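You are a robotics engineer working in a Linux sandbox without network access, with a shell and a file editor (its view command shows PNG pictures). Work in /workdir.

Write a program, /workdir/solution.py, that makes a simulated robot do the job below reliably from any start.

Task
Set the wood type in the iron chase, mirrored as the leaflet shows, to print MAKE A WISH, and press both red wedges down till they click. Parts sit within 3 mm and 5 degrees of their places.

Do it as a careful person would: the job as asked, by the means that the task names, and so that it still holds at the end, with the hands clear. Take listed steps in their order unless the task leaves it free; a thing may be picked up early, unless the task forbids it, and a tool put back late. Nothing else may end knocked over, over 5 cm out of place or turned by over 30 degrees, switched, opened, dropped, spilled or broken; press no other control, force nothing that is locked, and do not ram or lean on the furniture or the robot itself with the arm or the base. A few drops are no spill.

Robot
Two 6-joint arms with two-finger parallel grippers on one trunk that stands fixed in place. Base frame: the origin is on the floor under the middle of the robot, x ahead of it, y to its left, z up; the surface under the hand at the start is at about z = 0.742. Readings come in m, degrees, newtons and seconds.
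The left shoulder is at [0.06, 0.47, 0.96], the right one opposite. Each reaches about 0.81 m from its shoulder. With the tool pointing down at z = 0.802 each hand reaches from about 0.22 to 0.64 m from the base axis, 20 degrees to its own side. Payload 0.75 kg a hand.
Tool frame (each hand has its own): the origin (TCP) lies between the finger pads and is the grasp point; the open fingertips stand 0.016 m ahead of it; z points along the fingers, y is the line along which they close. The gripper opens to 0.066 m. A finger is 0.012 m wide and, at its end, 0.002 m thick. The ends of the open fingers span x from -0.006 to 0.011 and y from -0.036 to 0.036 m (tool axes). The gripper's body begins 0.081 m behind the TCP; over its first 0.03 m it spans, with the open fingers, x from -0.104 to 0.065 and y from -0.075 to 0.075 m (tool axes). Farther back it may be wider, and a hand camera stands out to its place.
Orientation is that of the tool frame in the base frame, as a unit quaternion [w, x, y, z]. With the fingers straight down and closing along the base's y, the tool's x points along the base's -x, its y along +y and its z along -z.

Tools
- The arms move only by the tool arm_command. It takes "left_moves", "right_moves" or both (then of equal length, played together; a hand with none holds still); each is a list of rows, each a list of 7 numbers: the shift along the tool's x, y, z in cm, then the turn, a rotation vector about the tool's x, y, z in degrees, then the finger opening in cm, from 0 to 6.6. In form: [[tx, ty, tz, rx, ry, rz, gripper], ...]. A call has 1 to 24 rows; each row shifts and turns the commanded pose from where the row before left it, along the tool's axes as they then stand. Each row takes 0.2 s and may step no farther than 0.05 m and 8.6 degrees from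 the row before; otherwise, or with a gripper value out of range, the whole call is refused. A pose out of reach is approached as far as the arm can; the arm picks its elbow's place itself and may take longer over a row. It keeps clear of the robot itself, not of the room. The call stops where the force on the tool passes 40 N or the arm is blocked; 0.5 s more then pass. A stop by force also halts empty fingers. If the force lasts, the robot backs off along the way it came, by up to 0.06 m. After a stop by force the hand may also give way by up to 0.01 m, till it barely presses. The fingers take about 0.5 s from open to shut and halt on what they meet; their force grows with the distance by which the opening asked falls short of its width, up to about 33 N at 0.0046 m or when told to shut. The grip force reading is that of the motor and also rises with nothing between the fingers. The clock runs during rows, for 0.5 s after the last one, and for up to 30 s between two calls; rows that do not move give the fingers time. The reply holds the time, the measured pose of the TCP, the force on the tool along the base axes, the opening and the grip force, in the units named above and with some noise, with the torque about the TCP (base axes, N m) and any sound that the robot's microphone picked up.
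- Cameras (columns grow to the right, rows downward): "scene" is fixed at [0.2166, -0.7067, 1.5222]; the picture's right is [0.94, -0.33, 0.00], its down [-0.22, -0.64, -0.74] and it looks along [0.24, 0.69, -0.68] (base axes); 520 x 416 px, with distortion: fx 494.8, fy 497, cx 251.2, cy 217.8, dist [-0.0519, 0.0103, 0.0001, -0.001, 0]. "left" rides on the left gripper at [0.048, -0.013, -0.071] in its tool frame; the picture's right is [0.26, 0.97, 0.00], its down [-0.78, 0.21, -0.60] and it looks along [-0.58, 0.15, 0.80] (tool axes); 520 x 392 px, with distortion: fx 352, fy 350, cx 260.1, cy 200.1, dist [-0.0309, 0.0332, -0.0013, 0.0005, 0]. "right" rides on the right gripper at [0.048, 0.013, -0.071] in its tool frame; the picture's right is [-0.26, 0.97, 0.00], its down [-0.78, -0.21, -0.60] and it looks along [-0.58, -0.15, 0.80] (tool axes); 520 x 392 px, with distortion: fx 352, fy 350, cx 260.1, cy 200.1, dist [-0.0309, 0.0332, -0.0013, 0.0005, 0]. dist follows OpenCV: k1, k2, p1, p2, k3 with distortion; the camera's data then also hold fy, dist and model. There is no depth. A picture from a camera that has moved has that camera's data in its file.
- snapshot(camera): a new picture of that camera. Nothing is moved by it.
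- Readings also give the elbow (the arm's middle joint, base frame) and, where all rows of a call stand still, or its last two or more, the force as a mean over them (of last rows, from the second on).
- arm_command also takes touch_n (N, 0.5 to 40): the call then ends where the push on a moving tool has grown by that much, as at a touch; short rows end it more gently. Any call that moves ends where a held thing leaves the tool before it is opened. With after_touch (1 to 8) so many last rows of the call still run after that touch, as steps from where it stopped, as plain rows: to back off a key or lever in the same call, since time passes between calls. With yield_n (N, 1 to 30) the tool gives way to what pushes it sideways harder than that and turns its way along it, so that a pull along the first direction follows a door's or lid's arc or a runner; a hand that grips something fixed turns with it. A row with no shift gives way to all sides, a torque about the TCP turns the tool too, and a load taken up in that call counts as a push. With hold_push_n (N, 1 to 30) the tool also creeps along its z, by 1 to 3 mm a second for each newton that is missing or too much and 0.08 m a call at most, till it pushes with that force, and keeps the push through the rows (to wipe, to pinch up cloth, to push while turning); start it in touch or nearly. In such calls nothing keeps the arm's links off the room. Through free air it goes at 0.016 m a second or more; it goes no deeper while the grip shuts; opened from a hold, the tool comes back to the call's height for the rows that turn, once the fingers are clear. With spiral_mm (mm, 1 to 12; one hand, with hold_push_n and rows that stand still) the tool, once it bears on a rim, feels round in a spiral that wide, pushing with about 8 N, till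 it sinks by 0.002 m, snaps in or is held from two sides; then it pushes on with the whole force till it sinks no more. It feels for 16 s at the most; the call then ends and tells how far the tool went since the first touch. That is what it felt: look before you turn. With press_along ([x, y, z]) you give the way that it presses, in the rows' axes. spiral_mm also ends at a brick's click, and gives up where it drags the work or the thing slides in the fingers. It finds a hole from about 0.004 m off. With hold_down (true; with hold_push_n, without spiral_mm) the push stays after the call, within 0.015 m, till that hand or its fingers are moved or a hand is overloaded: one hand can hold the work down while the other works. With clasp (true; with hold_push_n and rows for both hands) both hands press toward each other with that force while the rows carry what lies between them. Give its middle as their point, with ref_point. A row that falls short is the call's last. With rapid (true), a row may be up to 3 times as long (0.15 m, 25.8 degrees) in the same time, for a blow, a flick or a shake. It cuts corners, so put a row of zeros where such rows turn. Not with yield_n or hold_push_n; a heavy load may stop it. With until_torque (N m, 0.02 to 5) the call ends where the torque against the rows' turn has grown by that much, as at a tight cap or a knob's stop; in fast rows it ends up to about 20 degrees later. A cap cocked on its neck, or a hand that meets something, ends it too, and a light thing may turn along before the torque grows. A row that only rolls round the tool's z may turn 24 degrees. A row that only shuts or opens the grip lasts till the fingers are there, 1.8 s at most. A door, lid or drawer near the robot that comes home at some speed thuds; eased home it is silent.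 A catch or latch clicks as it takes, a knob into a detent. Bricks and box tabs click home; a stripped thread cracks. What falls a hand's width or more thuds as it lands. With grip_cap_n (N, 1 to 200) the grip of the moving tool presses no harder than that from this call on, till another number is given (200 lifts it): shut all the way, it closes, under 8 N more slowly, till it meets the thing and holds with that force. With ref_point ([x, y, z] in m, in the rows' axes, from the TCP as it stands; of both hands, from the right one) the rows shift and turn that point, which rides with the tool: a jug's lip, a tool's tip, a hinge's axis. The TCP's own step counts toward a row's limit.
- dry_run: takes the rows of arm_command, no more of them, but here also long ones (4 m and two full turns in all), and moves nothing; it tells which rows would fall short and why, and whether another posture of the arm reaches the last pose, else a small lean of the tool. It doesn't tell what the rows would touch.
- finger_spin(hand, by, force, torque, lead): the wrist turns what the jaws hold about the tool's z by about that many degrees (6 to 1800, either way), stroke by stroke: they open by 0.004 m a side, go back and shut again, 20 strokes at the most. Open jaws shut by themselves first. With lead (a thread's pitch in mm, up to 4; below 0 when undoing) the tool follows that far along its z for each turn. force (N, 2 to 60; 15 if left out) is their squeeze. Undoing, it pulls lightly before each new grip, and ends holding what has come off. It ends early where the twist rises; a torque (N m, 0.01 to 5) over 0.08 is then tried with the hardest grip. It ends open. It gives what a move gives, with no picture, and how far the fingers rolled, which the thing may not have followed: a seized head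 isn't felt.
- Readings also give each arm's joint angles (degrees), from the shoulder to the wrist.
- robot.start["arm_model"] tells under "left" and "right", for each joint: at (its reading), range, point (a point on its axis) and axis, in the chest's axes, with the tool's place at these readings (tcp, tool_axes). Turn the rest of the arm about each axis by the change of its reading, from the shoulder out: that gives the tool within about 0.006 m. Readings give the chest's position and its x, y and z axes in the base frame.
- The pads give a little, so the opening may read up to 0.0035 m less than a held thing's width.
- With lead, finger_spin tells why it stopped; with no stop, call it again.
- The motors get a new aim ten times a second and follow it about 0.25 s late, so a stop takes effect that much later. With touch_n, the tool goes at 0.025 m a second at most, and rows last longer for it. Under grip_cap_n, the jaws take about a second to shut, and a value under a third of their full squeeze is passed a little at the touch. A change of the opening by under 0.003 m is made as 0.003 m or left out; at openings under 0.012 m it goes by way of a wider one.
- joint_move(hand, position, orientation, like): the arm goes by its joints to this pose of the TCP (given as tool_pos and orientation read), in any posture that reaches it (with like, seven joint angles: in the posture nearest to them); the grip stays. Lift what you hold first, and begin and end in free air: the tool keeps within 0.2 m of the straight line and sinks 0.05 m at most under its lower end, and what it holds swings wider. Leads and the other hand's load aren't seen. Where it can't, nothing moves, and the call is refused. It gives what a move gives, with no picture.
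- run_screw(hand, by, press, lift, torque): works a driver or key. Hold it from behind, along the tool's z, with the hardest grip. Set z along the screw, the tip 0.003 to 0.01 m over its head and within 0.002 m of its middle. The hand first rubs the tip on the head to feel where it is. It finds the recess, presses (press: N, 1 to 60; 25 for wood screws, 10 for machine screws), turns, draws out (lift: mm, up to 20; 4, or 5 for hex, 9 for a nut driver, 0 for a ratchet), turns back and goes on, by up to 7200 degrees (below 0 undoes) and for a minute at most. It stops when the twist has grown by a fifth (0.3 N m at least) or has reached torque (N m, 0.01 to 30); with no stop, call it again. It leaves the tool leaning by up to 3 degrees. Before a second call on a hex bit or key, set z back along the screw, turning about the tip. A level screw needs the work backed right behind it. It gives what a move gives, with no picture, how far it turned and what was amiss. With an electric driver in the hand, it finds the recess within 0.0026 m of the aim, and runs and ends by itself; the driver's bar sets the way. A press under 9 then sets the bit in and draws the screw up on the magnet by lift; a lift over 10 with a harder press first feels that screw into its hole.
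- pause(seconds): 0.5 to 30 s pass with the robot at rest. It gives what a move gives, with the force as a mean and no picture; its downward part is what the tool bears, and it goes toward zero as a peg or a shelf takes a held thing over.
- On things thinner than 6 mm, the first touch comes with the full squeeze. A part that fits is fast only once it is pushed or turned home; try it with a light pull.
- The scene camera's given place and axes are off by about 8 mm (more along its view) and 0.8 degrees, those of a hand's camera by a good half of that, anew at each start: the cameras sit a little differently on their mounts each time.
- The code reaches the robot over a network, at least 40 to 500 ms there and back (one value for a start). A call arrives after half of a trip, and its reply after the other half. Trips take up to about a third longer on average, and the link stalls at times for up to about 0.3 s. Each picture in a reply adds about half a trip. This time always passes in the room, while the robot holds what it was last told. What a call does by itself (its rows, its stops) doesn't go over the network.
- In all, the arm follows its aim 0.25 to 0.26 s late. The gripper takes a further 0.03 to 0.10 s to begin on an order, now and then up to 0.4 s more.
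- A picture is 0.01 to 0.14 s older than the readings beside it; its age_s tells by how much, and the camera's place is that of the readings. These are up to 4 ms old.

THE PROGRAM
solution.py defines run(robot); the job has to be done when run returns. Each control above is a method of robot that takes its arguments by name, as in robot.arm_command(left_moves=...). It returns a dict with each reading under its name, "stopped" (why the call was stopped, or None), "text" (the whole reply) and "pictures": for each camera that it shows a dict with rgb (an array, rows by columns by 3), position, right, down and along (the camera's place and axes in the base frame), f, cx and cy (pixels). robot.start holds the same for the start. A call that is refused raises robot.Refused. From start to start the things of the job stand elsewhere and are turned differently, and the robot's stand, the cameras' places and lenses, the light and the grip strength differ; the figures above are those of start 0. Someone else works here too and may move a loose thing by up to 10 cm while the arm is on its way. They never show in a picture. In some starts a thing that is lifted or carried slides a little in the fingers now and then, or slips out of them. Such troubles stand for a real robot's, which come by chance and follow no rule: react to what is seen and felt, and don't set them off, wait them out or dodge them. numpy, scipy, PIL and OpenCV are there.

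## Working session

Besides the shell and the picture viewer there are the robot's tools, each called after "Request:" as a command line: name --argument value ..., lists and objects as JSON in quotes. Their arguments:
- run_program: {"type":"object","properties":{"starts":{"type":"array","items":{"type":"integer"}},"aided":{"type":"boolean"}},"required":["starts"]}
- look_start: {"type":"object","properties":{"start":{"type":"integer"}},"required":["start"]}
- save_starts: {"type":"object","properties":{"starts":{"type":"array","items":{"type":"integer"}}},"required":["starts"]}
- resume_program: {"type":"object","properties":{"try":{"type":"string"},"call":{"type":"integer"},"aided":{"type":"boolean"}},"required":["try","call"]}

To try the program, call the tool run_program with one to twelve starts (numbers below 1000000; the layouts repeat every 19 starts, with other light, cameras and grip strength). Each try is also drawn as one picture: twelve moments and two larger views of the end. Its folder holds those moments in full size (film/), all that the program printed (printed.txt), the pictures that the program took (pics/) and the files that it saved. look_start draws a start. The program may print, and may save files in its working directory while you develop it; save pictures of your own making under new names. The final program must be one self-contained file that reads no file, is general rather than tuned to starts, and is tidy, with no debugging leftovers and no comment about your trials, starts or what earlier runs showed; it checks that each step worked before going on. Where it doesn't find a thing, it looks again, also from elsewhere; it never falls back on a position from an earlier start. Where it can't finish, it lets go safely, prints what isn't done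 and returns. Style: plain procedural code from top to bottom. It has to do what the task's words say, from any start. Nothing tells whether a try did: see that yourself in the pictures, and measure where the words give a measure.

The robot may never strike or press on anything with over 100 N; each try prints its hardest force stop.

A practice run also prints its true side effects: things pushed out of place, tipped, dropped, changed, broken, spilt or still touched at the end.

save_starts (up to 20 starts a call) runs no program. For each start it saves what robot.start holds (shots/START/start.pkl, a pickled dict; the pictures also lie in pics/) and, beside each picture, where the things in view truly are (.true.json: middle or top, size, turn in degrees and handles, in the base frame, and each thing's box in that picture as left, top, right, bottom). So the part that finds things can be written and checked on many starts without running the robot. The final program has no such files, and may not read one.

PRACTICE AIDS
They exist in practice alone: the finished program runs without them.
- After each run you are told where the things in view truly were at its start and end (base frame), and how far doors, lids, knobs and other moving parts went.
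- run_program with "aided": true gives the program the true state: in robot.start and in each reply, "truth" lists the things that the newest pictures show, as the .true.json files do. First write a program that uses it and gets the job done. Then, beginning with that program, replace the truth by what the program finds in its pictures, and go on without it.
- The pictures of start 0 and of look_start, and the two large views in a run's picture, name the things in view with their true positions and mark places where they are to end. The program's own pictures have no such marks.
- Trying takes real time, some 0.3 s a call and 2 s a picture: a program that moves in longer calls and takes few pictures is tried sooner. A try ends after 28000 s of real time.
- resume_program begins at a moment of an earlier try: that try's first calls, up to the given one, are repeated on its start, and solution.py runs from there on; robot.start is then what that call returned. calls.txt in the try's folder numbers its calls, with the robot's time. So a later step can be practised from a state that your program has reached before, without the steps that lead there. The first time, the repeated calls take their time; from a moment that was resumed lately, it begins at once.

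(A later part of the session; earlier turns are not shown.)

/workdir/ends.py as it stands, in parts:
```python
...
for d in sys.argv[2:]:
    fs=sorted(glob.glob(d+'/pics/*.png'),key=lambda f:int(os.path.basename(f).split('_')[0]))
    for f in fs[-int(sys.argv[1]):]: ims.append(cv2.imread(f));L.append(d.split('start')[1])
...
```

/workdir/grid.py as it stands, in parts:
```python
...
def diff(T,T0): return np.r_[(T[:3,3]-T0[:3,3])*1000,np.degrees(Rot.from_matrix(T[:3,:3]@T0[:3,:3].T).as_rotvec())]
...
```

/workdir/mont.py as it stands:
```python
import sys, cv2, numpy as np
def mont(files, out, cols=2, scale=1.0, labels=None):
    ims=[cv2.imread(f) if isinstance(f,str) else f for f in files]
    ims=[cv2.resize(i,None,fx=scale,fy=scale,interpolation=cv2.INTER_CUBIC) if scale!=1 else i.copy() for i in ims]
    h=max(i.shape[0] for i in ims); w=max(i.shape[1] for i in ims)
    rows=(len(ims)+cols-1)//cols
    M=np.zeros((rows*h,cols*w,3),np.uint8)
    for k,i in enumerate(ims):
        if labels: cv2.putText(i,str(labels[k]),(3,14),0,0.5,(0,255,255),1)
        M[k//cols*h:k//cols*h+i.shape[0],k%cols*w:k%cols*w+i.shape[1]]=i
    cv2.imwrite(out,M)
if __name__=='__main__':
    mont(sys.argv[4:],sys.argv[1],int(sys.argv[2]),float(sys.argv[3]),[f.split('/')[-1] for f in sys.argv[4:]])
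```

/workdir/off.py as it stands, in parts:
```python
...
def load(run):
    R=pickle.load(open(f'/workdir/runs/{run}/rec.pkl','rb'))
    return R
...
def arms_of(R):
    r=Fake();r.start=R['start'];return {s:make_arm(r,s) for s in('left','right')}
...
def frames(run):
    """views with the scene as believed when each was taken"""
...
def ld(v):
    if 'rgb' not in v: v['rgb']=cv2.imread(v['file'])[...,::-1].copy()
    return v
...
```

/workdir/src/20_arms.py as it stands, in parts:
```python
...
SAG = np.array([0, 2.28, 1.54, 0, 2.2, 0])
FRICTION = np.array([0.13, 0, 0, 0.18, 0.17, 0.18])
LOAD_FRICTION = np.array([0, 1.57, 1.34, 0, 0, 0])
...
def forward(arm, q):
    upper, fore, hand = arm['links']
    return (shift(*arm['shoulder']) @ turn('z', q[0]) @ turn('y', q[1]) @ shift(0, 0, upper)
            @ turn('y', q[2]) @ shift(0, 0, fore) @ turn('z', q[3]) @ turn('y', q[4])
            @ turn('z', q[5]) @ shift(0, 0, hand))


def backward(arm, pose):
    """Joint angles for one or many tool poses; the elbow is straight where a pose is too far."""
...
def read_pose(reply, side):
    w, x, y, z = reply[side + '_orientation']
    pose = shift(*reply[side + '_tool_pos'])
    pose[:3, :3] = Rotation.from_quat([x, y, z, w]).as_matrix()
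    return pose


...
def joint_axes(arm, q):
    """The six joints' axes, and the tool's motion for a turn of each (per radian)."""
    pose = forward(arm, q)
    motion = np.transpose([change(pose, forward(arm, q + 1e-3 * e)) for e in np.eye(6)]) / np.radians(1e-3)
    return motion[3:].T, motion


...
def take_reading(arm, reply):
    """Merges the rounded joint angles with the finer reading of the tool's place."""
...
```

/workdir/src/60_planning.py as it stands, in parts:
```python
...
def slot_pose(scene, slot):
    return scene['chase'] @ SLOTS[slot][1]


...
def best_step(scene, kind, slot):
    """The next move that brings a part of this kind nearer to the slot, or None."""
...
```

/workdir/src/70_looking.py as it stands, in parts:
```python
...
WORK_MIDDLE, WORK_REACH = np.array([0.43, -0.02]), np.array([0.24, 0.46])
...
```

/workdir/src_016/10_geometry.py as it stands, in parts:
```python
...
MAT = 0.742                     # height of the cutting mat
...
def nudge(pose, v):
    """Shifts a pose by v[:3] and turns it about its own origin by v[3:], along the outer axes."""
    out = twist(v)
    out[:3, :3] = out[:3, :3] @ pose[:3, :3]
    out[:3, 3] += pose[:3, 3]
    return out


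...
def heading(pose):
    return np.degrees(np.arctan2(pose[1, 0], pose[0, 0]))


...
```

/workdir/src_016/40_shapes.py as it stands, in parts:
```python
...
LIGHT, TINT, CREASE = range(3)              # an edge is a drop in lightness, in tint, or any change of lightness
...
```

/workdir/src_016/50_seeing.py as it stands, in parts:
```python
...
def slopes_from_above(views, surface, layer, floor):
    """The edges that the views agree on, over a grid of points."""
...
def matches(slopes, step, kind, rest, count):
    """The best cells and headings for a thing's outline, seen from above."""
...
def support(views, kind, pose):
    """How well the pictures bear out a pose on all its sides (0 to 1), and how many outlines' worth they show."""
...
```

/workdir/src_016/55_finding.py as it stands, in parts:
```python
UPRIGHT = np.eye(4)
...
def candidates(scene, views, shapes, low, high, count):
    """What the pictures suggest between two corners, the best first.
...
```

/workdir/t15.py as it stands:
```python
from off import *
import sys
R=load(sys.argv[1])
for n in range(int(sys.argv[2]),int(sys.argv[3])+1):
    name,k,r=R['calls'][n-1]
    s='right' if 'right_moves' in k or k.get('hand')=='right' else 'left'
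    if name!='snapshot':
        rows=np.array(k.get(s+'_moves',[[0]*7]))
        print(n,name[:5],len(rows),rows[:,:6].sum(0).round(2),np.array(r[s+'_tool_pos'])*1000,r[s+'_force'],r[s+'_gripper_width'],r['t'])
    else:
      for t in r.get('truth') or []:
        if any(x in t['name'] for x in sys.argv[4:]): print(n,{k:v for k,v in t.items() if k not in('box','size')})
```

```bash
cd /workdir; python3 t15.py 019_start116 520 539 wedge | cut -c1-200; echo; python3 t15.py 019_start118 634 651 wedge | cut -c1-200; echo;  python3 t15.py 019_start118 436 444 wedge | cut -c1-200; python3 - <<'E'
import pickle
R=pickle.load(open('/workdir/runs/019_start116/rec.pkl','rb'))
for n in (529,530,531): print(R['calls'][n-1][1],R['calls'][n-1][2]['text'][-300:],'\n')
E
```

```text
520 {'name': 'red wedge', 'centre': [0.445, 0.359, 0.762], 'yaw': -89.0, 'tilt': 0, 'foot_top_z': [0.747, 0.777]}
520 {'name': 'red wedge', 'centre': [0.502, 0.359, 0.761], 'yaw': 90.0, 'tilt': 0, 'foot_top_z': [0.746, 0.776]}
521 arm_c 2 [-0.03 -0.66  2.46  1.52  0.4   0.55] [446.2 355.9 804.8] [1.1, -1.1, 4.3] 0.0036 903.2
522 arm_c 2 [-0.18  0.37  0.12 -0.52 -0.3  -0.48] [445.3 355.8 800.6] [-8.4, 3.0, 3.4] 0.0036 904.2
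523 arm_c 4 [ 0.2  -0.37  1.11  0.57  0.17  0.24] [446.3 355.3 793.6] [0.4, -0.2, 3.3] 0.0036 905.6
524 arm_c 4 [ 0.05 -0.16  0.25  0.39  0.12  0.  ] [446.2 355.2 793.2] [-0.5, 0.9, 7.4] 0.0036 907.0
525 arm_c 4 [ 0.05 -0.16  0.25  0.39  0.12  0.  ] [446.1 355.4 793.1] [0.9, 0.4, 11.4] 0.0036 908.4
526 arm_c 4 [ 0.05 -0.16  0.25  0.39  0.12  0.  ] [446.5 355.4 792.7] [-1.1, 0.7, 15.3] 0.0036 909.8
527 arm_c 4 [ 0.05 -0.16  0.25  0.39  0.12  0.  ] [446.5 355.4 792.6] [2.4, -0.2, 17.2] 0.0036 911.2
528 arm_c 4 [ 0.05 -0.16  0.25  0.39  0.12  0.  ] [446.7 355.6 792.4] [-1.9, 1.7, 20.0] 0.0036 912.6
529 arm_c 4 [ 0.05 -0.16  0.25  0.39  0.12  0.  ] [446.7 355.7 791.6] [1.1, 0.5, 23.2] 0.0036 914.0
530 arm_c 1 [-0.27  1.36 -2.   -3.26 -0.88  0.04] [446.5 355.8 792. ] [-5.0, 1.8, -1.2] 0.0036 914.8
531 arm_c 5 [-0.06  0.34 -4.14 -0.63 -0.08  0.07] [445.8 356.  828. ] [0.0, 0.1, -6.2] 0.0036 916.4
532 arm_c 2 [0. 0. 0. 0. 0. 0.] [446.1 356.5 828.1] [0.5, 0.0, 0.1] 0.0657 918.6
533 arm_c 24 [  -1.78   -8.16   -8.45   -1.25    0.58 -180.36] [465.5 227.3 912.7] [-9.8, 6.0, -1.2] 0.0657 924.0
534 arm_c 1 [0. 0. 0. 0. 0. 0.] [465.6 227.2 912.8] [-8.8, 6.0, -0.7] 0.0657 924.9
535 {'name': 'red wedge', 'centre': [0.445, 0.359, 0.761], 'yaw': -89.0, 'tilt': 0, 'foot_top_z': [0.746, 0.776]}
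535 {'name': 'red wedge', 'centre': [0.502, 0.359, 0.761], 'yaw': 90.0, 'tilt': 0, 'foot_top_z': [0.746, 0.776]}
536 arm_c 14 [-1.83  7.22 -0.5   6.51  1.03 89.83] [417.7 292.6 913.2] [9.0, -5.7, -1.2] 0.0657 928.4
537 {'name': 'red wedge', 'centre': [0.445, 0.359, 0.761], 'yaw': -89.0, 'tilt': 0, 'foot_top_z': [0.746, 0.776]}
537 {'name': 'red wedge', 'centre': [0.502, 0.359, 0.761], 'yaw': 90.0, 'tilt': 0, 'foot_top_z': [0.746, 0.776]}
538 arm_c 14 [-1.72  7.08  0.68  5.52  0.97 89.84] [482.5 341.6 913.7] [-3.2, -0.1, 1.0] 0.0657 932.0
539 {'name': 'red wedge', 'centre': [0.445, 0.359, 0.761], 'yaw': -89.0, 'tilt': 0, 'foot_top_z': [0.746, 0.776]}
539 {'name': 'red wedge', 'centre': [0.502, 0.359, 0.761], 'yaw': 90.0, 'tilt': 0, 'foot_top_z': [0.746, 0.776]}

634 {'name': 'red wedge', 'centre': [0.552, 0.359, 0.761], 'yaw': 90.0, 'tilt': 0, 'foot_top_z': [0.746, 0.776]}
634 {'name': 'red wedge', 'centre': [0.495, 0.359, 0.762], 'yaw': 89.0, 'tilt': 0, 'foot_top_z': [0.747, 0.777]}
635 arm_c 2 [ 0.01 -0.76  2.94  1.33  0.08  0.54] [495.  353.7 807.8] [-0.5, 0.4, 2.7] 0.0041 1036.1
636 arm_c 2 [ 0.11  0.49  0.08 -0.66 -0.1  -0.24] [496.4 353.  804.1] [-8.7, 2.6, 3.5] 0.0041 1037.1
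637 arm_c 5 [ 0.12 -0.51  1.14  0.62  0.21 -0.37] [497.  353.  796.9] [1.9, 0.2, 4.3] 0.0041 1038.7
638 arm_c 4 [ 0.07 -0.2   0.31  0.46  0.11 -0.04] [495.9 353.  794.8] [-0.3, 0.2, 5.0] 0.0041 1040.0
639 arm_c 4 [ 0.07 -0.2   0.31  0.46  0.11 -0.04] [495.9 352.9 794.7] [-0.6, 0.6, 9.1] 0.0041 1041.4
640 arm_c 4 [ 0.07 -0.2   0.31  0.46  0.11 -0.04] [496.  352.9 794.4] [3.1, 0.4, 13.6] 0.0041 1042.8
641 arm_c 4 [ 0.07 -0.2   0.31  0.46  0.11 -0.04] [496.1 353.6 793.6] [0.2, 0.2, 16.8] 0.0041 1044.2
642 arm_c 1 [-0.34  1.13 -1.7  -2.63 -0.39  0.42] [496.6 353.6 795.3] [-6.6, 1.2, 1.0] 0.0041 1045.0
643 arm_c 5 [-0.43  0.63 -4.36 -0.76 -0.29  0.3 ] [496.2 353.2 829.4] [1.3, -0.5, -6.3] 0.0041 1046.6
644 arm_c 2 [0. 0. 0. 0. 0. 0.] [497.1 354.  831. ] [4.9, -1.7, -4.1] 0.0659 1048.0
645 arm_c 24 [  -1.21   -8.92   -6.01   -0.28    1.91 -177.76] [502.9 222.7 910. ] [-11.1, 6.7, -1.8] 0.0659 1053.4
646 arm_c 1 [0. 0. 0. 0. 0. 0.] [503.  222.6 910. ] [-10.3, 6.4, -1.0] 0.0659 1054.2
647 {'name': 'red wedge', 'centre': [0.552, 0.359, 0.761], 'yaw': 90.0, 'tilt': 0, 'foot_top_z': [0.746, 0.776]}
647 {'name': 'red wedge', 'centre': [0.495, 0.359, 0.761], 'yaw': 89.0, 'tilt': 0, 'foot_top_z': [0.746, 0.776]}
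648 arm_c 14 [-2.93  7.08 -1.65  6.9  -0.88 88.83] [466.3 297.6 910.2] [11.4, -4.5, -1.0] 0.0659 1057.8
649 {'name': 'red wedge', 'centre': [0.552, 0.359, 0.761], 'yaw': 90.0, 'tilt': 0, 'foot_top_z': [0.746, 0.776]}
649 {'name': 'red wedge', 'centre': [0.495, 0.359, 0.761], 'yaw': 89.0, 'tilt': 0, 'foot_top_z': [0.746, 0.776]}
650 arm_c 14 [-2.74  7.4   0.68  4.78 -0.27 90.19] [544.7 338.  911.7] [-11.2, 1.8, -1.7] 0.0659 1061.3
651 {'name': 'red wedge', 'centre': [0.552, 0.359, 0.761], 'yaw': 90.0, 'tilt': 0, 'foot_top_z': [0.746, 0.776]}
651 {'name': 'red wedge', 'centre': [0.495, 0.359, 0.761], 'yaw': 89.0, 'tilt': 0, 'foot_top_z': [0.746, 0.776]}

436 {'name': 'red wedge', 'centre': [0.552, 0.359, 0.762], 'yaw': 90.0, 'tilt': 0, 'foot_top_z': [0.747, 0.777]}
436 {'name': 'red wedge', 'centre': [0.533, -0.197, 0.75], 'yaw': 89.0, 'tilt': 90, 'foot_top_z': [0.742, 0.758]}
437 arm_c 2 [-0.12  0.83  3.17 -1.74 -0.2  -1.29] [551.2 360.8 808.6] [1.8, -0.8, 3.2] 0.0038 721.2
438 arm_c 2 [-0.05 -0.36  0.04  0.37  0.05  0.26] [552.4 360.6 804.6] [-11.1, 2.4, 1.3] 0.0038 722.2
439 arm_c 5 [-0.18  0.36  1.2  -0.34 -0.14 -0.15] [552.6 360.5 796. ] [-1.7, 0.3, 2.8] 0.0038 723.8
440 arm_c 4 [-0.07  0.22  0.38 -0.51 -0.09 -0.04] [553.2 360.2 795. ] [2.5, -1.4, 7.6] 0.0038 725.2
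441 arm_c 4 [-0.07  0.22  0.38 -0.51 -0.09 -0.04] [553.1 360.3 794.8] [-1.7, 0.0, 8.9] 0.0038 726.6
442 arm_c 4 [-0.07  0.22  0.38 -0.51 -0.09 -0.04] [552.9 360.4 793.7] [0.4, 0.5, 11.8] 0.0038 728.0
443 arm_c 1 [ 0.27 -1.01 -1.78  2.41  0.15 -0.04] [552.5 360.5 794.4] [-5.4, 1.6, -0.9] 0.0038 728.8
444 arm_c 5 [ 0.51 -0.54 -4.42  0.75  0.38  0.45] [554.4 360.5 828.9] [3.4, -0.7, -6.2] 0.0038 730.4
{'left_moves': [[0.04790912974269773, -0.1601669151919148, 0.2522596312457602, 0.39437089795778196, 0.12163947730197505, 0.0023344785465186824, 0.4], [0.0, 0.0, 0.0, 0.0, 0.0, 0.0, 0.4], [0.0, 0.0, 0.0, 0.0, 0.0, 0.0, 0.4], [0.0, 0.0, 0.0, 0.0, 0.0, 0.0, 0.4]]} 0.2
right_joint angles: [16.2, -17.3, 0.0, 129.6, 0.3, 67.7, 16.1]
right_elbow: [0.029, -0.4788, 1.264]
left joints allow a turn about the tool's z of: [100.0, -240.0]
chest position: [-0.0003, -0.0001, 0.9599]
chest axes: [[1.0, 0.0, 0.0003], [0.0, 1.0, 0.0003], [-0.0003, -0.0003, 1.0]]
heard: snap 

{'left_moves': [[-0.2674509535174442, 1.3565081628370081, -2.0018852579008266, -3.257665223036984, -0.8820013206879559, 0.04332470976231926, 0.4]]} ight_gripper_force: 0.1
right_joint angles: [16.2, -17.3, 0.0, 129.6, 0.3, 67.7, 16.1]
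right_elbow: [0.029, -0.4788, 1.264]
left joints allow a turn about the tool's z of: [100.0, -240.0]
chest position: [0.0, 0.0001, 0.9599]
chest axes: [[1.0, 0.0, 0.0], [0.0, 1.0, 0.0], [0.0, 0.0, 1.0]]
heard: pop 

{'left_moves': [[-0.07722645689443217, 0.30441931300321956, -1.1893307002914455, -0.5841089614085325, -0.09421757963453652, 0.09753655740708728, 0.4], [0.007985681883209209, 0.016325799843314972, -1.181894052433806, -0.020636354047629965, 0.004861538135945247, -0.011920921199637481, 0.4], [0.008347202328871138, 0.015668271688105556, -1.182035483732623, -0.02014072393677373, 0.004402352992901061, -0.01232872304039541, 0.4], [0.005563323018017075, 0.0034505219269002785, -0.5915855682941845, -0.00966114048789105, 0.0020619335201221244, -0.006281148791681997, 0.4], [0.0, 0.0, 0.0, 0.0, 0.0, 0.0, 0.4]]} ght_gripper_force: 0.0
right_joint angles: [16.2, -17.3, 0.0, 129.6, 0.3, 67.7, 16.1]
right_elbow: [0.029, -0.4788, 1.264]
left joints allow a turn about the tool's z of: [100.0, -240.0]
chest position: [0.0, 0.0001, 0.9599]
chest axes: [[1.0, 0.0, 0.0], [0.0, 1.0, 0.0], [0.0, 0.0, 1.0]]
heard: snap 
```

```bash
cd /workdir; cat > fr.py <<'E'
from off import *
def data(run):
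    R=load(run);A=arms_of(R);D={s:[] for s in A}
    for n,(name,k,r) in enumerate(R['calls'],1):
        if name=='joint_move':
            a=A[k['hand']];a['aim']=read_pose({'x_orientation':k['orientation'],'x_tool_pos':k['position']},'x');take_reading(a,r)
        if name!='arm_command': continue
        s='right' if 'right_moves' in k else 'left';a=A[s];q0=a['q'];take_reading(a,r)
        if a['aim'] is None: continue
        qs=[backward(a,a['aim'])]
        for w in k[s+'_moves']:
            P=a['aim'];a['aim']=nudge(P,np.r_[P[:3,:3]@np.array(w[:3])/100,P[:3,:3]@np.radians(w[3:6])]);qs.append(backward(a,a['aim']))
        qs=np.array(qs);q=a['q']
        if r['stopped'] or 'out of reach' in r['text']: a['aim']=None;continue
        if np.abs(k[s+'_moves'][-1][:6]).sum()>0 or np.abs(qs[-1]-qs[0]).max()<0.01 or r[s+'_force'][2]>9: continue
        axes,motion=joint_axes(a,q);lever=motion[2]-np.cross(axes,0.12*forward(a,q)[:3,2])[:,2]
        D[s].append((n,qs,q0,q,lever,r[s+'_tool_pos']))
    return D
if __name__=='__main__':
  for run in sys.argv[1:]:
    D=data(run)
    for s,d in D.items():
        out=[]
        for j in range(6):
            X=[];Y=[]
            for n,qs,q0,q,lev,_ in d:
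                st=np.diff(qs[:,j]);st=st[np.abs(st)>1e-6]
                if abs(q[j]-q0[j])<0.15 or not len(st) or (np.sign(st[-3:])!=np.sign(q[j]-q0[j])).any(): continue
                w=np.sign(q[j]-q0[j]);X.append([SAG[j]*lev[j],w*(FRICTION[j]+LOAD_FRICTION[j]*abs(lev[j]))]);Y.append(qs[-1,j]-q[j])
            X,Y=np.array(X),np.array(Y);c=np.linalg.lstsq(X,Y,rcond=None)[0];out.append(f'{c[0]:.2f}/{c[1]:.2f}±{np.std(Y-X@c):.2f}')
        print(run,s[0],*out)
E
python3 fr.py 019_start118 019_start116 $(ls runs | grep 016_)
```

```text
019_start118 l 0.00/0.80±0.19 1.06/1.05±0.25 0.77/0.82±0.46 0.00/0.73±0.31 2.42/0.77±0.31 0.00/0.60±0.34
019_start118 r 0.00/0.56±0.16 0.74/0.99±0.26 2.07/1.30±0.43 0.00/0.87±0.24 -0.11/0.91±0.29 0.00/1.12±0.35
019_start116 l 0.00/0.95±0.24 0.99/1.04±0.23 1.37/0.98±0.38 0.00/0.68±0.22 2.74/0.70±0.29 0.00/0.52±0.30
019_start116 r 0.00/1.17±0.17 1.06/1.03±0.23 0.77/0.65±0.38 0.00/0.76±0.17 0.21/0.93±0.31 0.00/1.03±0.23
016_start100 l 0.00/1.06±0.20 0.69/1.00±0.31 2.32/1.09±0.54 0.00/0.65±0.18 3.79/0.96±0.38 0.00/0.82±0.29
016_start100 r 0.00/0.58±0.17 1.03/1.12±0.23 1.37/0.82±0.38 0.00/1.04±0.24 0.05/0.27±0.26 0.00/1.10±0.31
016_start101 l 0.00/1.10±0.17 0.87/1.11±0.18 1.47/0.98±0.28 0.00/0.61±0.18 0.81/0.77±0.23 0.00/0.80±0.26
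016_start101 r 0.00/0.80±0.12 0.93/1.07±0.16 1.37/1.14±0.23 0.00/0.93±0.20 1.04/0.75±0.21 0.00/0.81±0.20
016_start102 l 0.00/1.07±0.17 0.85/1.01±0.21 1.51/0.99±0.32 0.00/0.65±0.16 -2.82/0.85±0.25 0.00/0.85±0.26
016_start102 r 0.00/1.13±0.14 1.00/1.14±0.18 1.08/0.94±0.32 0.00/0.64±0.17 1.69/1.01±0.26 0.00/1.00±0.23
016_start103 l 0.00/1.11±0.20 1.24/1.13±0.30 1.55/1.12±0.41 0.00/0.54±0.18 6.72/0.75±0.36 0.00/0.93±0.34
016_start103 r 0.00/0.56±0.25 0.93/1.06±0.22 1.41/0.95±0.37 0.00/0.77±0.19 1.68/1.14±0.28 0.00/0.68±0.30
016_start104 l 0.00/1.11±0.23 1.15/1.04±0.24 1.76/0.96±0.34 0.00/0.53±0.21 -8.32/1.12±0.35 0.00/1.02±0.43
016_start104 r 0.00/1.00±0.22 1.10/1.05±0.26 0.66/0.83±0.37 0.00/0.90±0.23 0.10/0.94±0.28 0.00/1.08±0.27
016_start105 l 0.00/1.16±0.17 0.89/1.06±0.24 1.97/1.22±0.44 0.00/0.41±0.26 -9.31/1.01±0.38 0.00/0.76±0.34
016_start105 r 0.00/0.80±0.16 1.01/1.04±0.21 1.06/0.88±0.34 0.00/0.94±0.21 1.60/0.45±0.25 0.00/1.21±0.27
016_start106 l 0.00/1.02±0.18 0.92/1.14±0.20 1.68/1.20±0.32 0.00/0.15±0.26 -0.61/0.91±0.31 0.00/0.93±0.39
016_start106 r 0.00/0.79±0.10 1.01/1.09±0.23 0.99/0.64±0.35 0.00/0.88±0.18 0.62/0.71±0.30 0.00/0.94±0.20
016_start107 l 0.00/1.11±0.18 0.86/1.04±0.22 1.32/0.92±0.34 0.00/0.52±0.20 1.97/1.04±0.27 0.00/0.79±0.26
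016_start107 r 0.00/0.82±0.16 0.71/0.99±0.29 1.98/0.95±0.38 0.00/0.56±0.26 -0.11/1.15±0.26 0.00/0.61±0.29
016_start108 l 0.00/1.20±0.18 1.03/1.07±0.19 1.55/1.20±0.30 0.00/0.61±0.26 3.48/0.92±0.29 0.00/0.88±0.35
016_start108 r 0.00/0.66±0.14 1.00/1.15±0.24 1.77/1.26±0.48 0.00/0.86±0.23 -0.21/0.57±0.32 0.00/0.95±0.38
016_start109 l 0.00/0.77±0.18 1.07/1.17±0.25 0.36/0.87±0.50 0.00/0.79±0.23 5.21/0.83±0.38 0.00/0.80±0.29
016_start109 r 0.00/0.90±0.16 0.89/1.11±0.20 1.55/1.10±0.36 0.00/0.68±0.19 0.66/1.09±0.25 0.00/1.10±0.25
016_start110 l 0.00/1.44±0.17 1.14/1.06±0.20 0.51/1.22±0.35 0.00/0.92±0.24 -0.19/1.12±0.28 0.00/1.09±0.26
016_start110 r 0.00/0.67±0.17 1.06/1.08±0.21 1.33/1.08±0.29 0.00/0.52±0.20 0.04/0.80±0.24 0.00/0.82±0.24
016_start111 l 0.00/1.26±0.22 0.77/1.08±0.26 2.15/1.22±0.46 0.00/0.56±0.20 1.52/0.62±0.33 0.00/0.72±0.36
016_start111 r 0.00/0.93±0.15 0.96/1.04±0.26 0.92/0.81±0.34 0.00/0.92±0.30 3.29/0.95±0.24 0.00/1.01±0.34
```

```bash
cd /workdir; cat runs/018_start118/pics/$(ls runs/018_start118/pics | grep json | sed -n 10p); echo; python3 - <<'E'
import glob,os,json,numpy as np
d='runs/018_start118'
fs=sorted([f for f in glob.glob(d+'/pics/*.json') if not os.path.basename(f).startswith('000_')],key=lambda f:int(os.path.basename(f).split('_')[0]))
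C=[l.split() for l in open(d+'/calls.txt') if l[0].isdigit()]
S=[c for c in C if c[-1]=='snapshot'];print(len(fs),len(S))
out=[]
for f,c in zip(fs,S):
    j=json.load(open(f));p=np.array(j['position'])*1000
    if int(c[0])>54: out.append(f"{c[0]}{os.path.basename(f).split('_')[1][0]}({p[0]:.0f},{p[1]:.0f},{p[2]:.0f})")
print(' '.join(out))
E
```

```text
{"position": [0.4228, 0.3504, 1.0558], "right": [-0.8715, 0.4897, -0.0269], "down": [0.4897, 0.8663, -0.0982], "along": [-0.0248, -0.0987, -0.9948], "f": 352.0, "cx": 260.1, "cy": 200.1, "fy": 350.0, "dist": [-0.0309, 0.0332, -0.0013, 0.0005, 0], "model": "radial", "age_s": 0.036}
278 278
57r(528,-42,906) 65r(364,82,865) 72l(364,53,908) 79l(565,194,897) 85l(563,185,897) 88l(513,66,918) 95l(538,301,879) 101l(539,294,880) 104l(304,-24,891) 113l(541,346,872) 120l(541,338,873) 123l(465,62,910) 130l(539,354,879) 136l(538,345,882) 140r(480,-114,901) 144r(549,-161,1008) 146r(478,-274,993) 148r(366,-162,992) 150r(478,-49,992) 154r(584,-153,905) 161r(383,-68,861) 169l(363,-75,916) 176l(564,301,898) 185l(565,296,899) 190r(569,-120,910) 200r(365,99,864) 208l(399,98,897) 216l(562,299,892) 223l(561,293,891) 226l(320,-29,906) 233l(507,181,894) 237l(505,182,882) 243l(508,174,892) 246l(366,-111,914) 255l(511,285,902) 262l(512,280,905) 267r(480,-97,906) 277r(363,13,856) 284l(364,-47,912) 291l(508,254,897) 298l(508,248,897) 301l(580,100,928) 309l(508,313,900) 318l(512,304,906) 321l(449,62,917) 327l(507,287,888) 332l(506,287,883) 338l(505,281,892) 342l(520,28,902) 350l(426,120,866) 357l(463,57,916) 365l(481,399,878) 371l(480,391,882) 375l(512,176,983) 377l(411,294,978) 379l(532,399,973) 383r(466,-143,874) 385r(366,38,874) 389r(608,-195,898) 392r(414,-194,865) 396r(469,-35,907) 406r(465,-3,865) 413r(513,-119,874) 415r(334,-14,874) 419l(471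,43,911) 427l(347,100,802) 433l(442,2,911) 436l(466,230,887) 439l(486,118,921) 446l(565,329,904) 451l(563,330,902) 464r(546,-150,887) 472r(498,-147,862) 478r(452,-256,874) 481r(453,-38,893) 485r(406,-146,899) 492r(337,7,791) 499l(220,112,880) 502l(475,93,877) 506l(363,56,913) 513l(481,407,886) 517l(482,407,879) 525l(366,296,863) 531l(509,175,981) 533l(410,295,976) 535l(530,398,972) 539l(484,242,997) 541l(378,365,990) 543l(504,475,988) 545l(608,380,990) 549l(335,178,877) 552l(482,390,873) 555l(376,292,904) 561l(507,329,901) 569l(370,296,866) 575l(509,176,981) 577l(410,295,975) 579l(531,400,972) 583l(484,250,997) 585l(379,373,991) 587l(504,483,986) 589l(608,388,991) 593l(335,182,876) 596l(483,395,872) 599l(374,294,904) 605l(507,326,904) 613l(372,295,868) 619l(510,178,981) 621l(409,297,975) 623l(530,401,972) 627l(483,250,996) 629l(379,373,990) 631l(503,482,987) 633l(608,387,991) 637l(335,184,876) 640l(484,396,873) 643l(365,301,902) 649l(481,408,888) 657l(365,298,866) 663l(510,176,980) 665l(409,293,976) 667l(530,399,971) 671l(484,243,995) 673l(380,366,991) 675l(505,476,986) 677l(610,382,991) 681l(333,179,875) 684l(482,392,874) 687l(374,292,905) 695l(506,327,902) 703l(373,295,867) 709l(510,178,981) 711l(409,295,975) 713l(530,400,971) 717l(484,249,995) 719l(380,372,991) 721l(504,481,987) 723l(608,388,990) 727l(335,181,877) 730l(484,392,873) 733l(365,300,902) 739l(481,410,890) 747l(364,272,867) 753l(509,175,981) 755l(408,292,975) 757l(529,399,972) 761l(482,243,996) 763l(378,366,991) 765l(503,478,986) 767l(607,382,991) 771l(396,160,877) 774l(423,415,872) 777l(505,293,873) 783l(485,447,862) 786l(445,362,838) 793l(511,175,983) 795l(410,294,977) 797l(532,399,972) 801l(482,251,998) 803l(377,377,992) 805l(500,487,988) 807l(606,390,992) 811l(490,199,875) 813l(331,352,894) 816l(455,385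,872) 824l(485,446,862) 827l(445,362,837) 834l(513,176,983) 836l(411,293,977) 838l(531,398,973) 842l(482,252,996) 844l(378,375,992) 846l(503,486,987) 848l(607,389,992) 852l(495,194,876) 854l(337,349,895) 857l(461,381,873) 863l(486,446,865) 871l(446,362,838) 878l(512,175,982) 880l(411,294,976) 882l(530,398,971) 886l(484,250,997) 888l(379,372,991) 890l(505,483,987) 892l(608,388,991) 896l(493,189,879) 898l(332,345,893) 901l(456,375,872) 907l(486,448,863) 910l(448,367,841) 917l(513,176,982) 919l(410,296,976) 921l(532,400,972) 925l(484,253,997) 927l(379,377,992) 929l(505,486,988) 931l(608,391,992) 935l(494,195,876) 937l(334,351,894) 940l(459,380,871) 946l(486,447,862) 949l(446,363,837) 956l(513,176,984) 958l(412,294,976) 960l(531,400,972) 964l(485,251,997) 966l(379,375,991) 968l(503,486,987) 970l(608,389,991) 974l(492,196,876) 976l(332,351,895) 979l(456,384,872) 985l(486,450,863) 993l(447,362,836) 1000l(510,173,982) 1002l(410,292,976) 1004l(532,397,970) 1008l(485,253,996) 1010l(380,375,991) 1012l(505,483,986) 1014l(610,390,991) 1018l(492,186,874) 1020l(332,342,894) 1023l(456,375,872) 1029l(486,447,864) 1037l(446,360,838) 1044l(511,172,982) 1046l(409,292,975) 1048l(531,398,970) 1052l(485,250,996) 1054l(380,374,990) 1056l(504,483,986) 1058l(610,388,991) 1062l(490,188,875) 1064l(330,342,895) 1067l(399,239,908) 1073l(481,408,888) 1081l(366,298,864) 1087l(511,176,980) 1089l(411,294,975) 1091l(529,400,972) 1095l(484,244,996) 1097l(379,367,991) 1099l(504,477,986) 1101l(608,382,991) 1105l(336,178,877) 1108l(483,392,873) 1111l(375,289,906) 1117l(506,327,902) 1124l(506,327,901) 1136l(513,174,986) 1138l(409,296,976) 1140l(531,402,971)
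```

```bash
cd /workdir; cat > pic.py <<'E'
# python pic.py RUN cols n...  pictures of a run by call number
import glob,os,sys,cv2
from mont import mont
d='runs/'+sys.argv[1]
fs=sorted([f for f in glob.glob(d+'/pics/*.png') if not os.path.basename(f).startswith('000_')],key=lambda f:int(os.path.basename(f).split('_')[0]))
S=[int(l.split()[0]) for l in open(d+'/calls.txt') if l[0].isdigit() and l.split()[-1]=='snapshot']
ns=[int(x) for x in sys.argv[3:]]
mont([cv2.imread(fs[S.index(n)]) for n in ns],'v/a.png',int(sys.argv[2]),labels=ns)
E
python3 pic.py 018_start118 3 506 513 517 533 555 561 605 1117 1124
```

```text
(no output)
```

View /workdir/v/a.png

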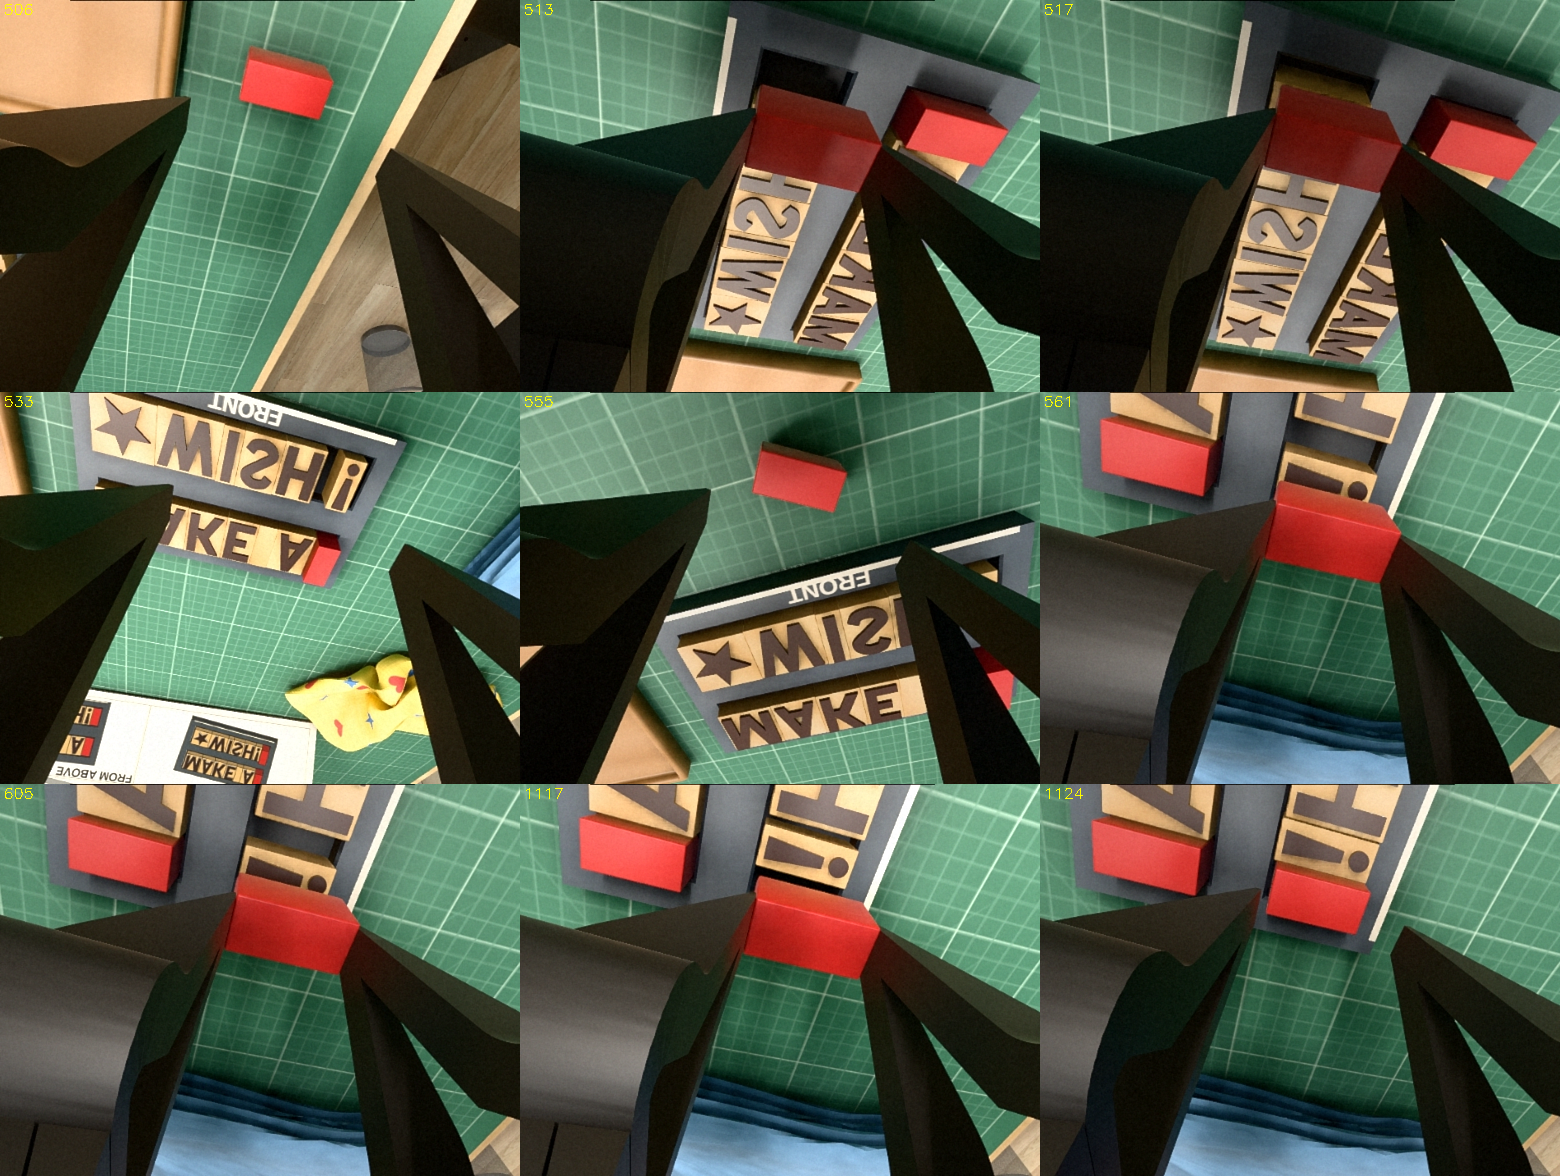

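```bash
cd /workdir; grep -n "wedge\|missing" runs/019_start118/log.txt | cut -c1-130 | head -30; cat > t28.py <<'E'
from t13 import *
A=frames('019_start118');F=[ld(v) for v in A if 443<v['n']<=496];sc=F[-1]['scene']
print([(p['kind'],(p['pose'][:3,3]*1000).round()) for p in F[0]['scene']['loose']])
print(len(F),support(F,'tray',sc['tray']),sc['tray'][:3,3])
reach=WORK_REACH+0.1
for c in candidates({}, F, [('tray', UPRIGHT, 0)], WORK_MIDDLE - reach, WORK_MIDDLE + reach, 4): print(c['support'],c['pose'][:3,3],heading(c['pose']))
sc=F[0]['scene']
print(best_step(dict(sc,stops=[]),'wedge',slot_pose(sc,13)))
E
python3 t28.py
```

```text
4:[54] [('star', 0.75), ('spacer', 0.73), ('K', 0.72), ('W', 0.69), ('wedge', 0.68), ('I', 0.66), ('S', 0.66), ('A', 0.65), ('!', 
83:[148]     again wedge 0.32 0.82 [ 0.2 -0.1  0.8]
253:[374] STEP wedge right  9.4 (0.0, 0) [455.   10.8 760.2] -> [439.7  20.3 760. ]
254:[378]     again wedge 0.79 1.0 [0.1 0.2 0.1]
262:[395] STEP wedge left  5.9 (0.0, 0) [439.8  20.3 760.3] -> [439.7 140.3 767. ]
263:[399]     again wedge 0.54 1.38 [-0.3  0.2  0.3]
271:[415] STEP wedge left final 0.9 (0.0, 0) [439.5 137.9 766.5] -> [0. 0. 0.]
272:[418]     again wedge 0.54 1.53 [-0.5  0.8 -3.5]
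288:[436]   in slot wedge 0.78 [-0.5  0.1  2.7 -0.   0.1  0.2]
299:[548] missing []
301:[556] STEP wedge right  9.6 (0.0, 0) [ 519.2 -161.5  750.5] -> [440.1 -99.8 760. ]
302:[559]     again wedge 0.74 1.0 [0. 0. 0.]
310:[576] STEP wedge right  6.2 (0.0, 0) [ 439.  -101.8  760.3] -> [340.1 140.2 757. ]
311:[580]     again wedge 0.58 1.51 [0. 0. 0.]
320:[597] STEP wedge left final 0.8 (0.0, 0) [341.4 141.5 756.4] -> [0. 0. 0.]
321:[601]     again wedge 0.73 1.53 [0. 0. 0.]
336:[618]   in slot wedge 0.74 [-2.8 -1.   3.2  0.4 -0.  -0.7]
348:[634]   in slot wedge 0.68 [-3.  -1.1  4.3  0.5  0.7 -1.1]
370:[651]   in slot wedge 0.79 [-1.3  0.1 -0.7  0.2  1.1  0.1]
371:[651]   in slot wedge 0.82 [-1.8 -0.1 -1.3  0.1  1.8 -0.6]
[]
24 (np.float64(0.5490488469212058), np.float64(12.2421875)) [0.49 0.02 0.75]
0.3498877184601707 [0.18 0.22 0.75] 89.93274503449464
0.20425521312939132 [0.43 0.08 0.75] 179.73114065174934
0.19291131751295088 [0.41 0.31 0.75] 179.49382882593272
0.1355554908730649 [0.62 0.33 0.75] 0.11311060448480123
None
```

```bash
cd /workdir; cat > t29.py <<'E'
from t13 import *
A=frames('019_start118');ims=[]
reach=WORK_REACH+0.1;lo,hi=WORK_MIDDLE-reach,WORK_MIDDLE+reach
for F in ([ld(v) for v in A if 443<v['n']<=496],[ld(v) for v in A if 443<v['n']<=496 and v['side']=='right'],[ld(v) for v in A if 497<v['n']<=548]):
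    x,y=np.meshgrid(*(np.arange(a,b,0.004) for a,b in zip(lo,hi)))
    S=slopes_from_above(F,np.stack([x,y,0*x+MAT+0.016],-1),TINT,-9)
    ims.append(cv2.resize(np.dstack([S[...,0]*200+128,S[...,1]*200+128,0*x+128]).clip(0,255).astype(np.uint8),None,fx=2.5,fy=2.5))
    print([(round(x[c],3),round(y[c],3),round(a)) for c,a in matches(S,0.004,'tray',UPRIGHT,4)],[round(c['support'],2) for c in candidates({},F,[('tray',UPRIGHT,0)],lo,hi,2)])
mont(ims,'v/a.png',3)
E
python3 t29.py; grep -h "^\[[0-9]*\] \(tray\|chase \[\|squares\)" runs/01[4-9]_*/log.txt | awk '{printf "%s ", $0} /chase/{print ""}' | sed 's/\[[0-9]*\] //g' | cut -c1-130
```

```text
[(np.float64(0.43), np.float64(0.08), 178), (np.float64(0.614), np.float64(0.324), 0), (np.float64(0.406), np.float64(0.316), 178), (np.float64(0.182), np.float64(0.22), 90)] [np.float64(0.2), np.float64(0.14)]
[(np.float64(0.49), np.float64(0.016), 90), (np.float64(0.178), np.float64(0.004), 90), (np.float64(0.454), np.float64(-0.288), 178), (np.float64(0.462), np.float64(0.38), 92)] [np.float64(0.61), np.float64(0.29)]
[(np.float64(0.49), np.float64(0.016), 90), (np.float64(0.402), np.float64(0.316), 178), (np.float64(0.614), np.float64(0.332), 2), (np.float64(0.182), np.float64(0.228), 90)] [np.float64(0.54), np.float64(0.16)]
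tray [0.52, 0.35] squares [0.53, 0.26, 0.26, 0.19, 0.05, 0.06, 0.2, 0.07, 0.08] chase [0.53, 0.43, 0.3, 0.21] 
tray [0.68, 0.28] squares [0.64, 0.26, 0.21, 0.16, 0.04, 0.04, 0.21, 0.05, 0.07] chase [0.49, 0.38, 0.29, 0.18] 
tray [0.55, 0.36] squares [0.62, 0.31, 0.32, 0.2, 0.06, 0.07, 0.2, 0.06, 0.08] chase [0.59, 0.43, 0.28, 0.21] 
tray [0.6, 0.24] tray [0.56, 0.28] squares [0.53, 0.27, 0.23, 0.18, 0.05, 0.04, 0.22, 0.05, 0.04] chase [0.5, 0.38, 0.27, 0.18] 
tray [0.59, 0.16] tray [0.64, 0.28] squares [0.56, 0.28, 0.24, 0.23, 0.06, 0.08, 0.25, 0.07, 0.08] chase [0.54, 0.35, 0.31, 0.23] 
tray [0.66, 0.13] squares [0.65, 0.28, 0.28, 0.25, 0.04, 0.06, 0.24, 0.06, 0.08] chase [0.52, 0.4, 0.33, 0.25] 
tray [0.53, 0.13] squares [0.64, 0.28, 0.28, 0.24, 0.04, 0.06, 0.24, 0.05, 0.08] chase [0.54, 0.41, 0.3, 0.23] 
tray [0.67, 0.18] tray [0.65, 0.2] tray [0.55, 0.28] squares [0.51, 0.28, 0.26, 0.21, 0.08, 0.05, 0.22, 0.06, 0.05] chase [0.56, 0
tray [0.56, 0.36] squares [0.63, 0.31, 0.32, 0.21, 0.06, 0.08, 0.21, 0.07, 0.08] chase [0.59, 0.44, 0.28, 0.21] 
tray [0.7, 0.2] squares [0.61, 0.34, 0.25, 0.23, 0.06, 0.08, 0.25, 0.05, 0.08] chase [0.42, 0.31, 0.3, 0.21] 
tray [0.61, 0.36] squares [0.6, 0.32, 0.29, 0.22, 0.07, 0.08, 0.23, 0.09, 0.11] chase [0.54, 0.41, 0.31, 0.22] 
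tray [0.47, 0.34] squares [0.62, 0.29, 0.27, 0.22, 0.05, 0.07, 0.24, 0.07, 0.08] chase [0.56, 0.43, 0.29, 0.23] 
tray [0.64, 0.29] squares [0.57, 0.27, 0.21, 0.22, 0.04, 0.06, 0.25, 0.04, 0.05] chase [0.53, 0.34, 0.29, 0.21] 
tray [0.64, 0.16] squares [0.63, 0.28, 0.29, 0.25, 0.05, 0.07, 0.26, 0.08, 0.11] chase [0.5, 0.37, 0.36, 0.26] 
tray [0.63, 0.39] squares [0.63, 0.36, 0.25, 0.21, 0.04, 0.05, 0.25, 0.04, 0.07] chase [0.46, 0.34, 0.28, 0.21] 
tray [0.57, 0.38] squares [0.54, 0.29, 0.28, 0.21, 0.06, 0.07, 0.2, 0.06, 0.08] chase [0.58, 0.43, 0.28, 0.2] 
tray [0.52, 0.38] squares [0.55, 0.32, 0.26, 0.21, 0.04, 0.05, 0.22, 0.05, 0.07] chase [0.52, 0.39, 0.28, 0.22] 
tray [0.55, 0.19] squares [0.6, 0.34, 0.23, 0.24, 0.07, 0.08, 0.27, 0.07, 0.1] chase [0.47, 0.35, 0.3, 0.23] 
tray [0.56, 0.32] squares [0.56, 0.33, 0.28, 0.21, 0.06, 0.08, 0.2, 0.05, 0.09] chase [0.51, 0.4, 0.27, 0.19] 
tray [0.53, 0.12] squares [0.63, 0.26, 0.27, 0.25, 0.05, 0.07, 0.23, 0.05, 0.07] chase [0.52, 0.4, 0.3, 0.23] 
tray [0.58, 0.27] squares [0.56, 0.3, 0.28, 0.22, 0.07, 0.05, 0.22, 0.06, 0.05] chase [0.58, 0.38, 0.29, 0.17] 
tray [0.5, 0.4] squares [0.65, 0.29, 0.28, 0.25, 0.05, 0.06, 0.25, 0.06, 0.1] chase [0.5, 0.37, 0.3, 0.23] 
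tray [0.56, 0.36] squares [0.59, 0.39, 0.25, 0.22, 0.06, 0.07, 0.24, 0.06, 0.08] chase [0.43, 0.32, 0.3, 0.24] 
tray [0.57, 0.36] squares [0.61, 0.36, 0.33, 0.25, 0.08, 0.08, 0.25, 0.1, 0.1] chase [0.49, 0.39, 0.31, 0.23] 
tray [0.52, 0.14] squares [0.65, 0.27, 0.28, 0.25, 0.04, 0.07, 0.22, 0.05, 0.06] tray [0.66, 0.16] squares [0.64, 0.25, 0.28, 0.26
tray [0.66, 0.19] tray [0.67, 0.17] tray [0.5, 0.4] squares [0.66, 0.29, 0.29, 0.25, 0.05, 0.07, 0.26, 0.06, 0.1] tray [0.5, 0.35]
tray [0.56, 0.27] tray [0.57, 0.2] tray [0.58, 0.36] squares [0.59, 0.4, 0.25, 0.21, 0.07, 0.07, 0.23, 0.06, 0.08] tray [0.65, 0.3
tray [0.63, 0.2] tray [0.7, 0.19] tray [0.54, 0.11] squares [0.56, 0.29, 0.27, 0.19, 0.06, 0.06, 0.21, 0.08, 0.09] tray [0.5, 0.13
tray [0.6, 0.21] tray [0.62, 0.19] tray [0.56, 0.35] squares [0.54, 0.29, 0.28, 0.21, 0.07, 0.07, 0.2, 0.06, 0.08] chase [0.56, 0.
tray [0.58, 0.29] squares [0.47, 0.3, 0.23, 0.19, 0.08, 0.06, 0.23, 0.08, 0.07] chase [0.53, 0.41, 0.27, 0.18] 
tray [0.2, 0.14] tray [0.54, 0.16] 
```

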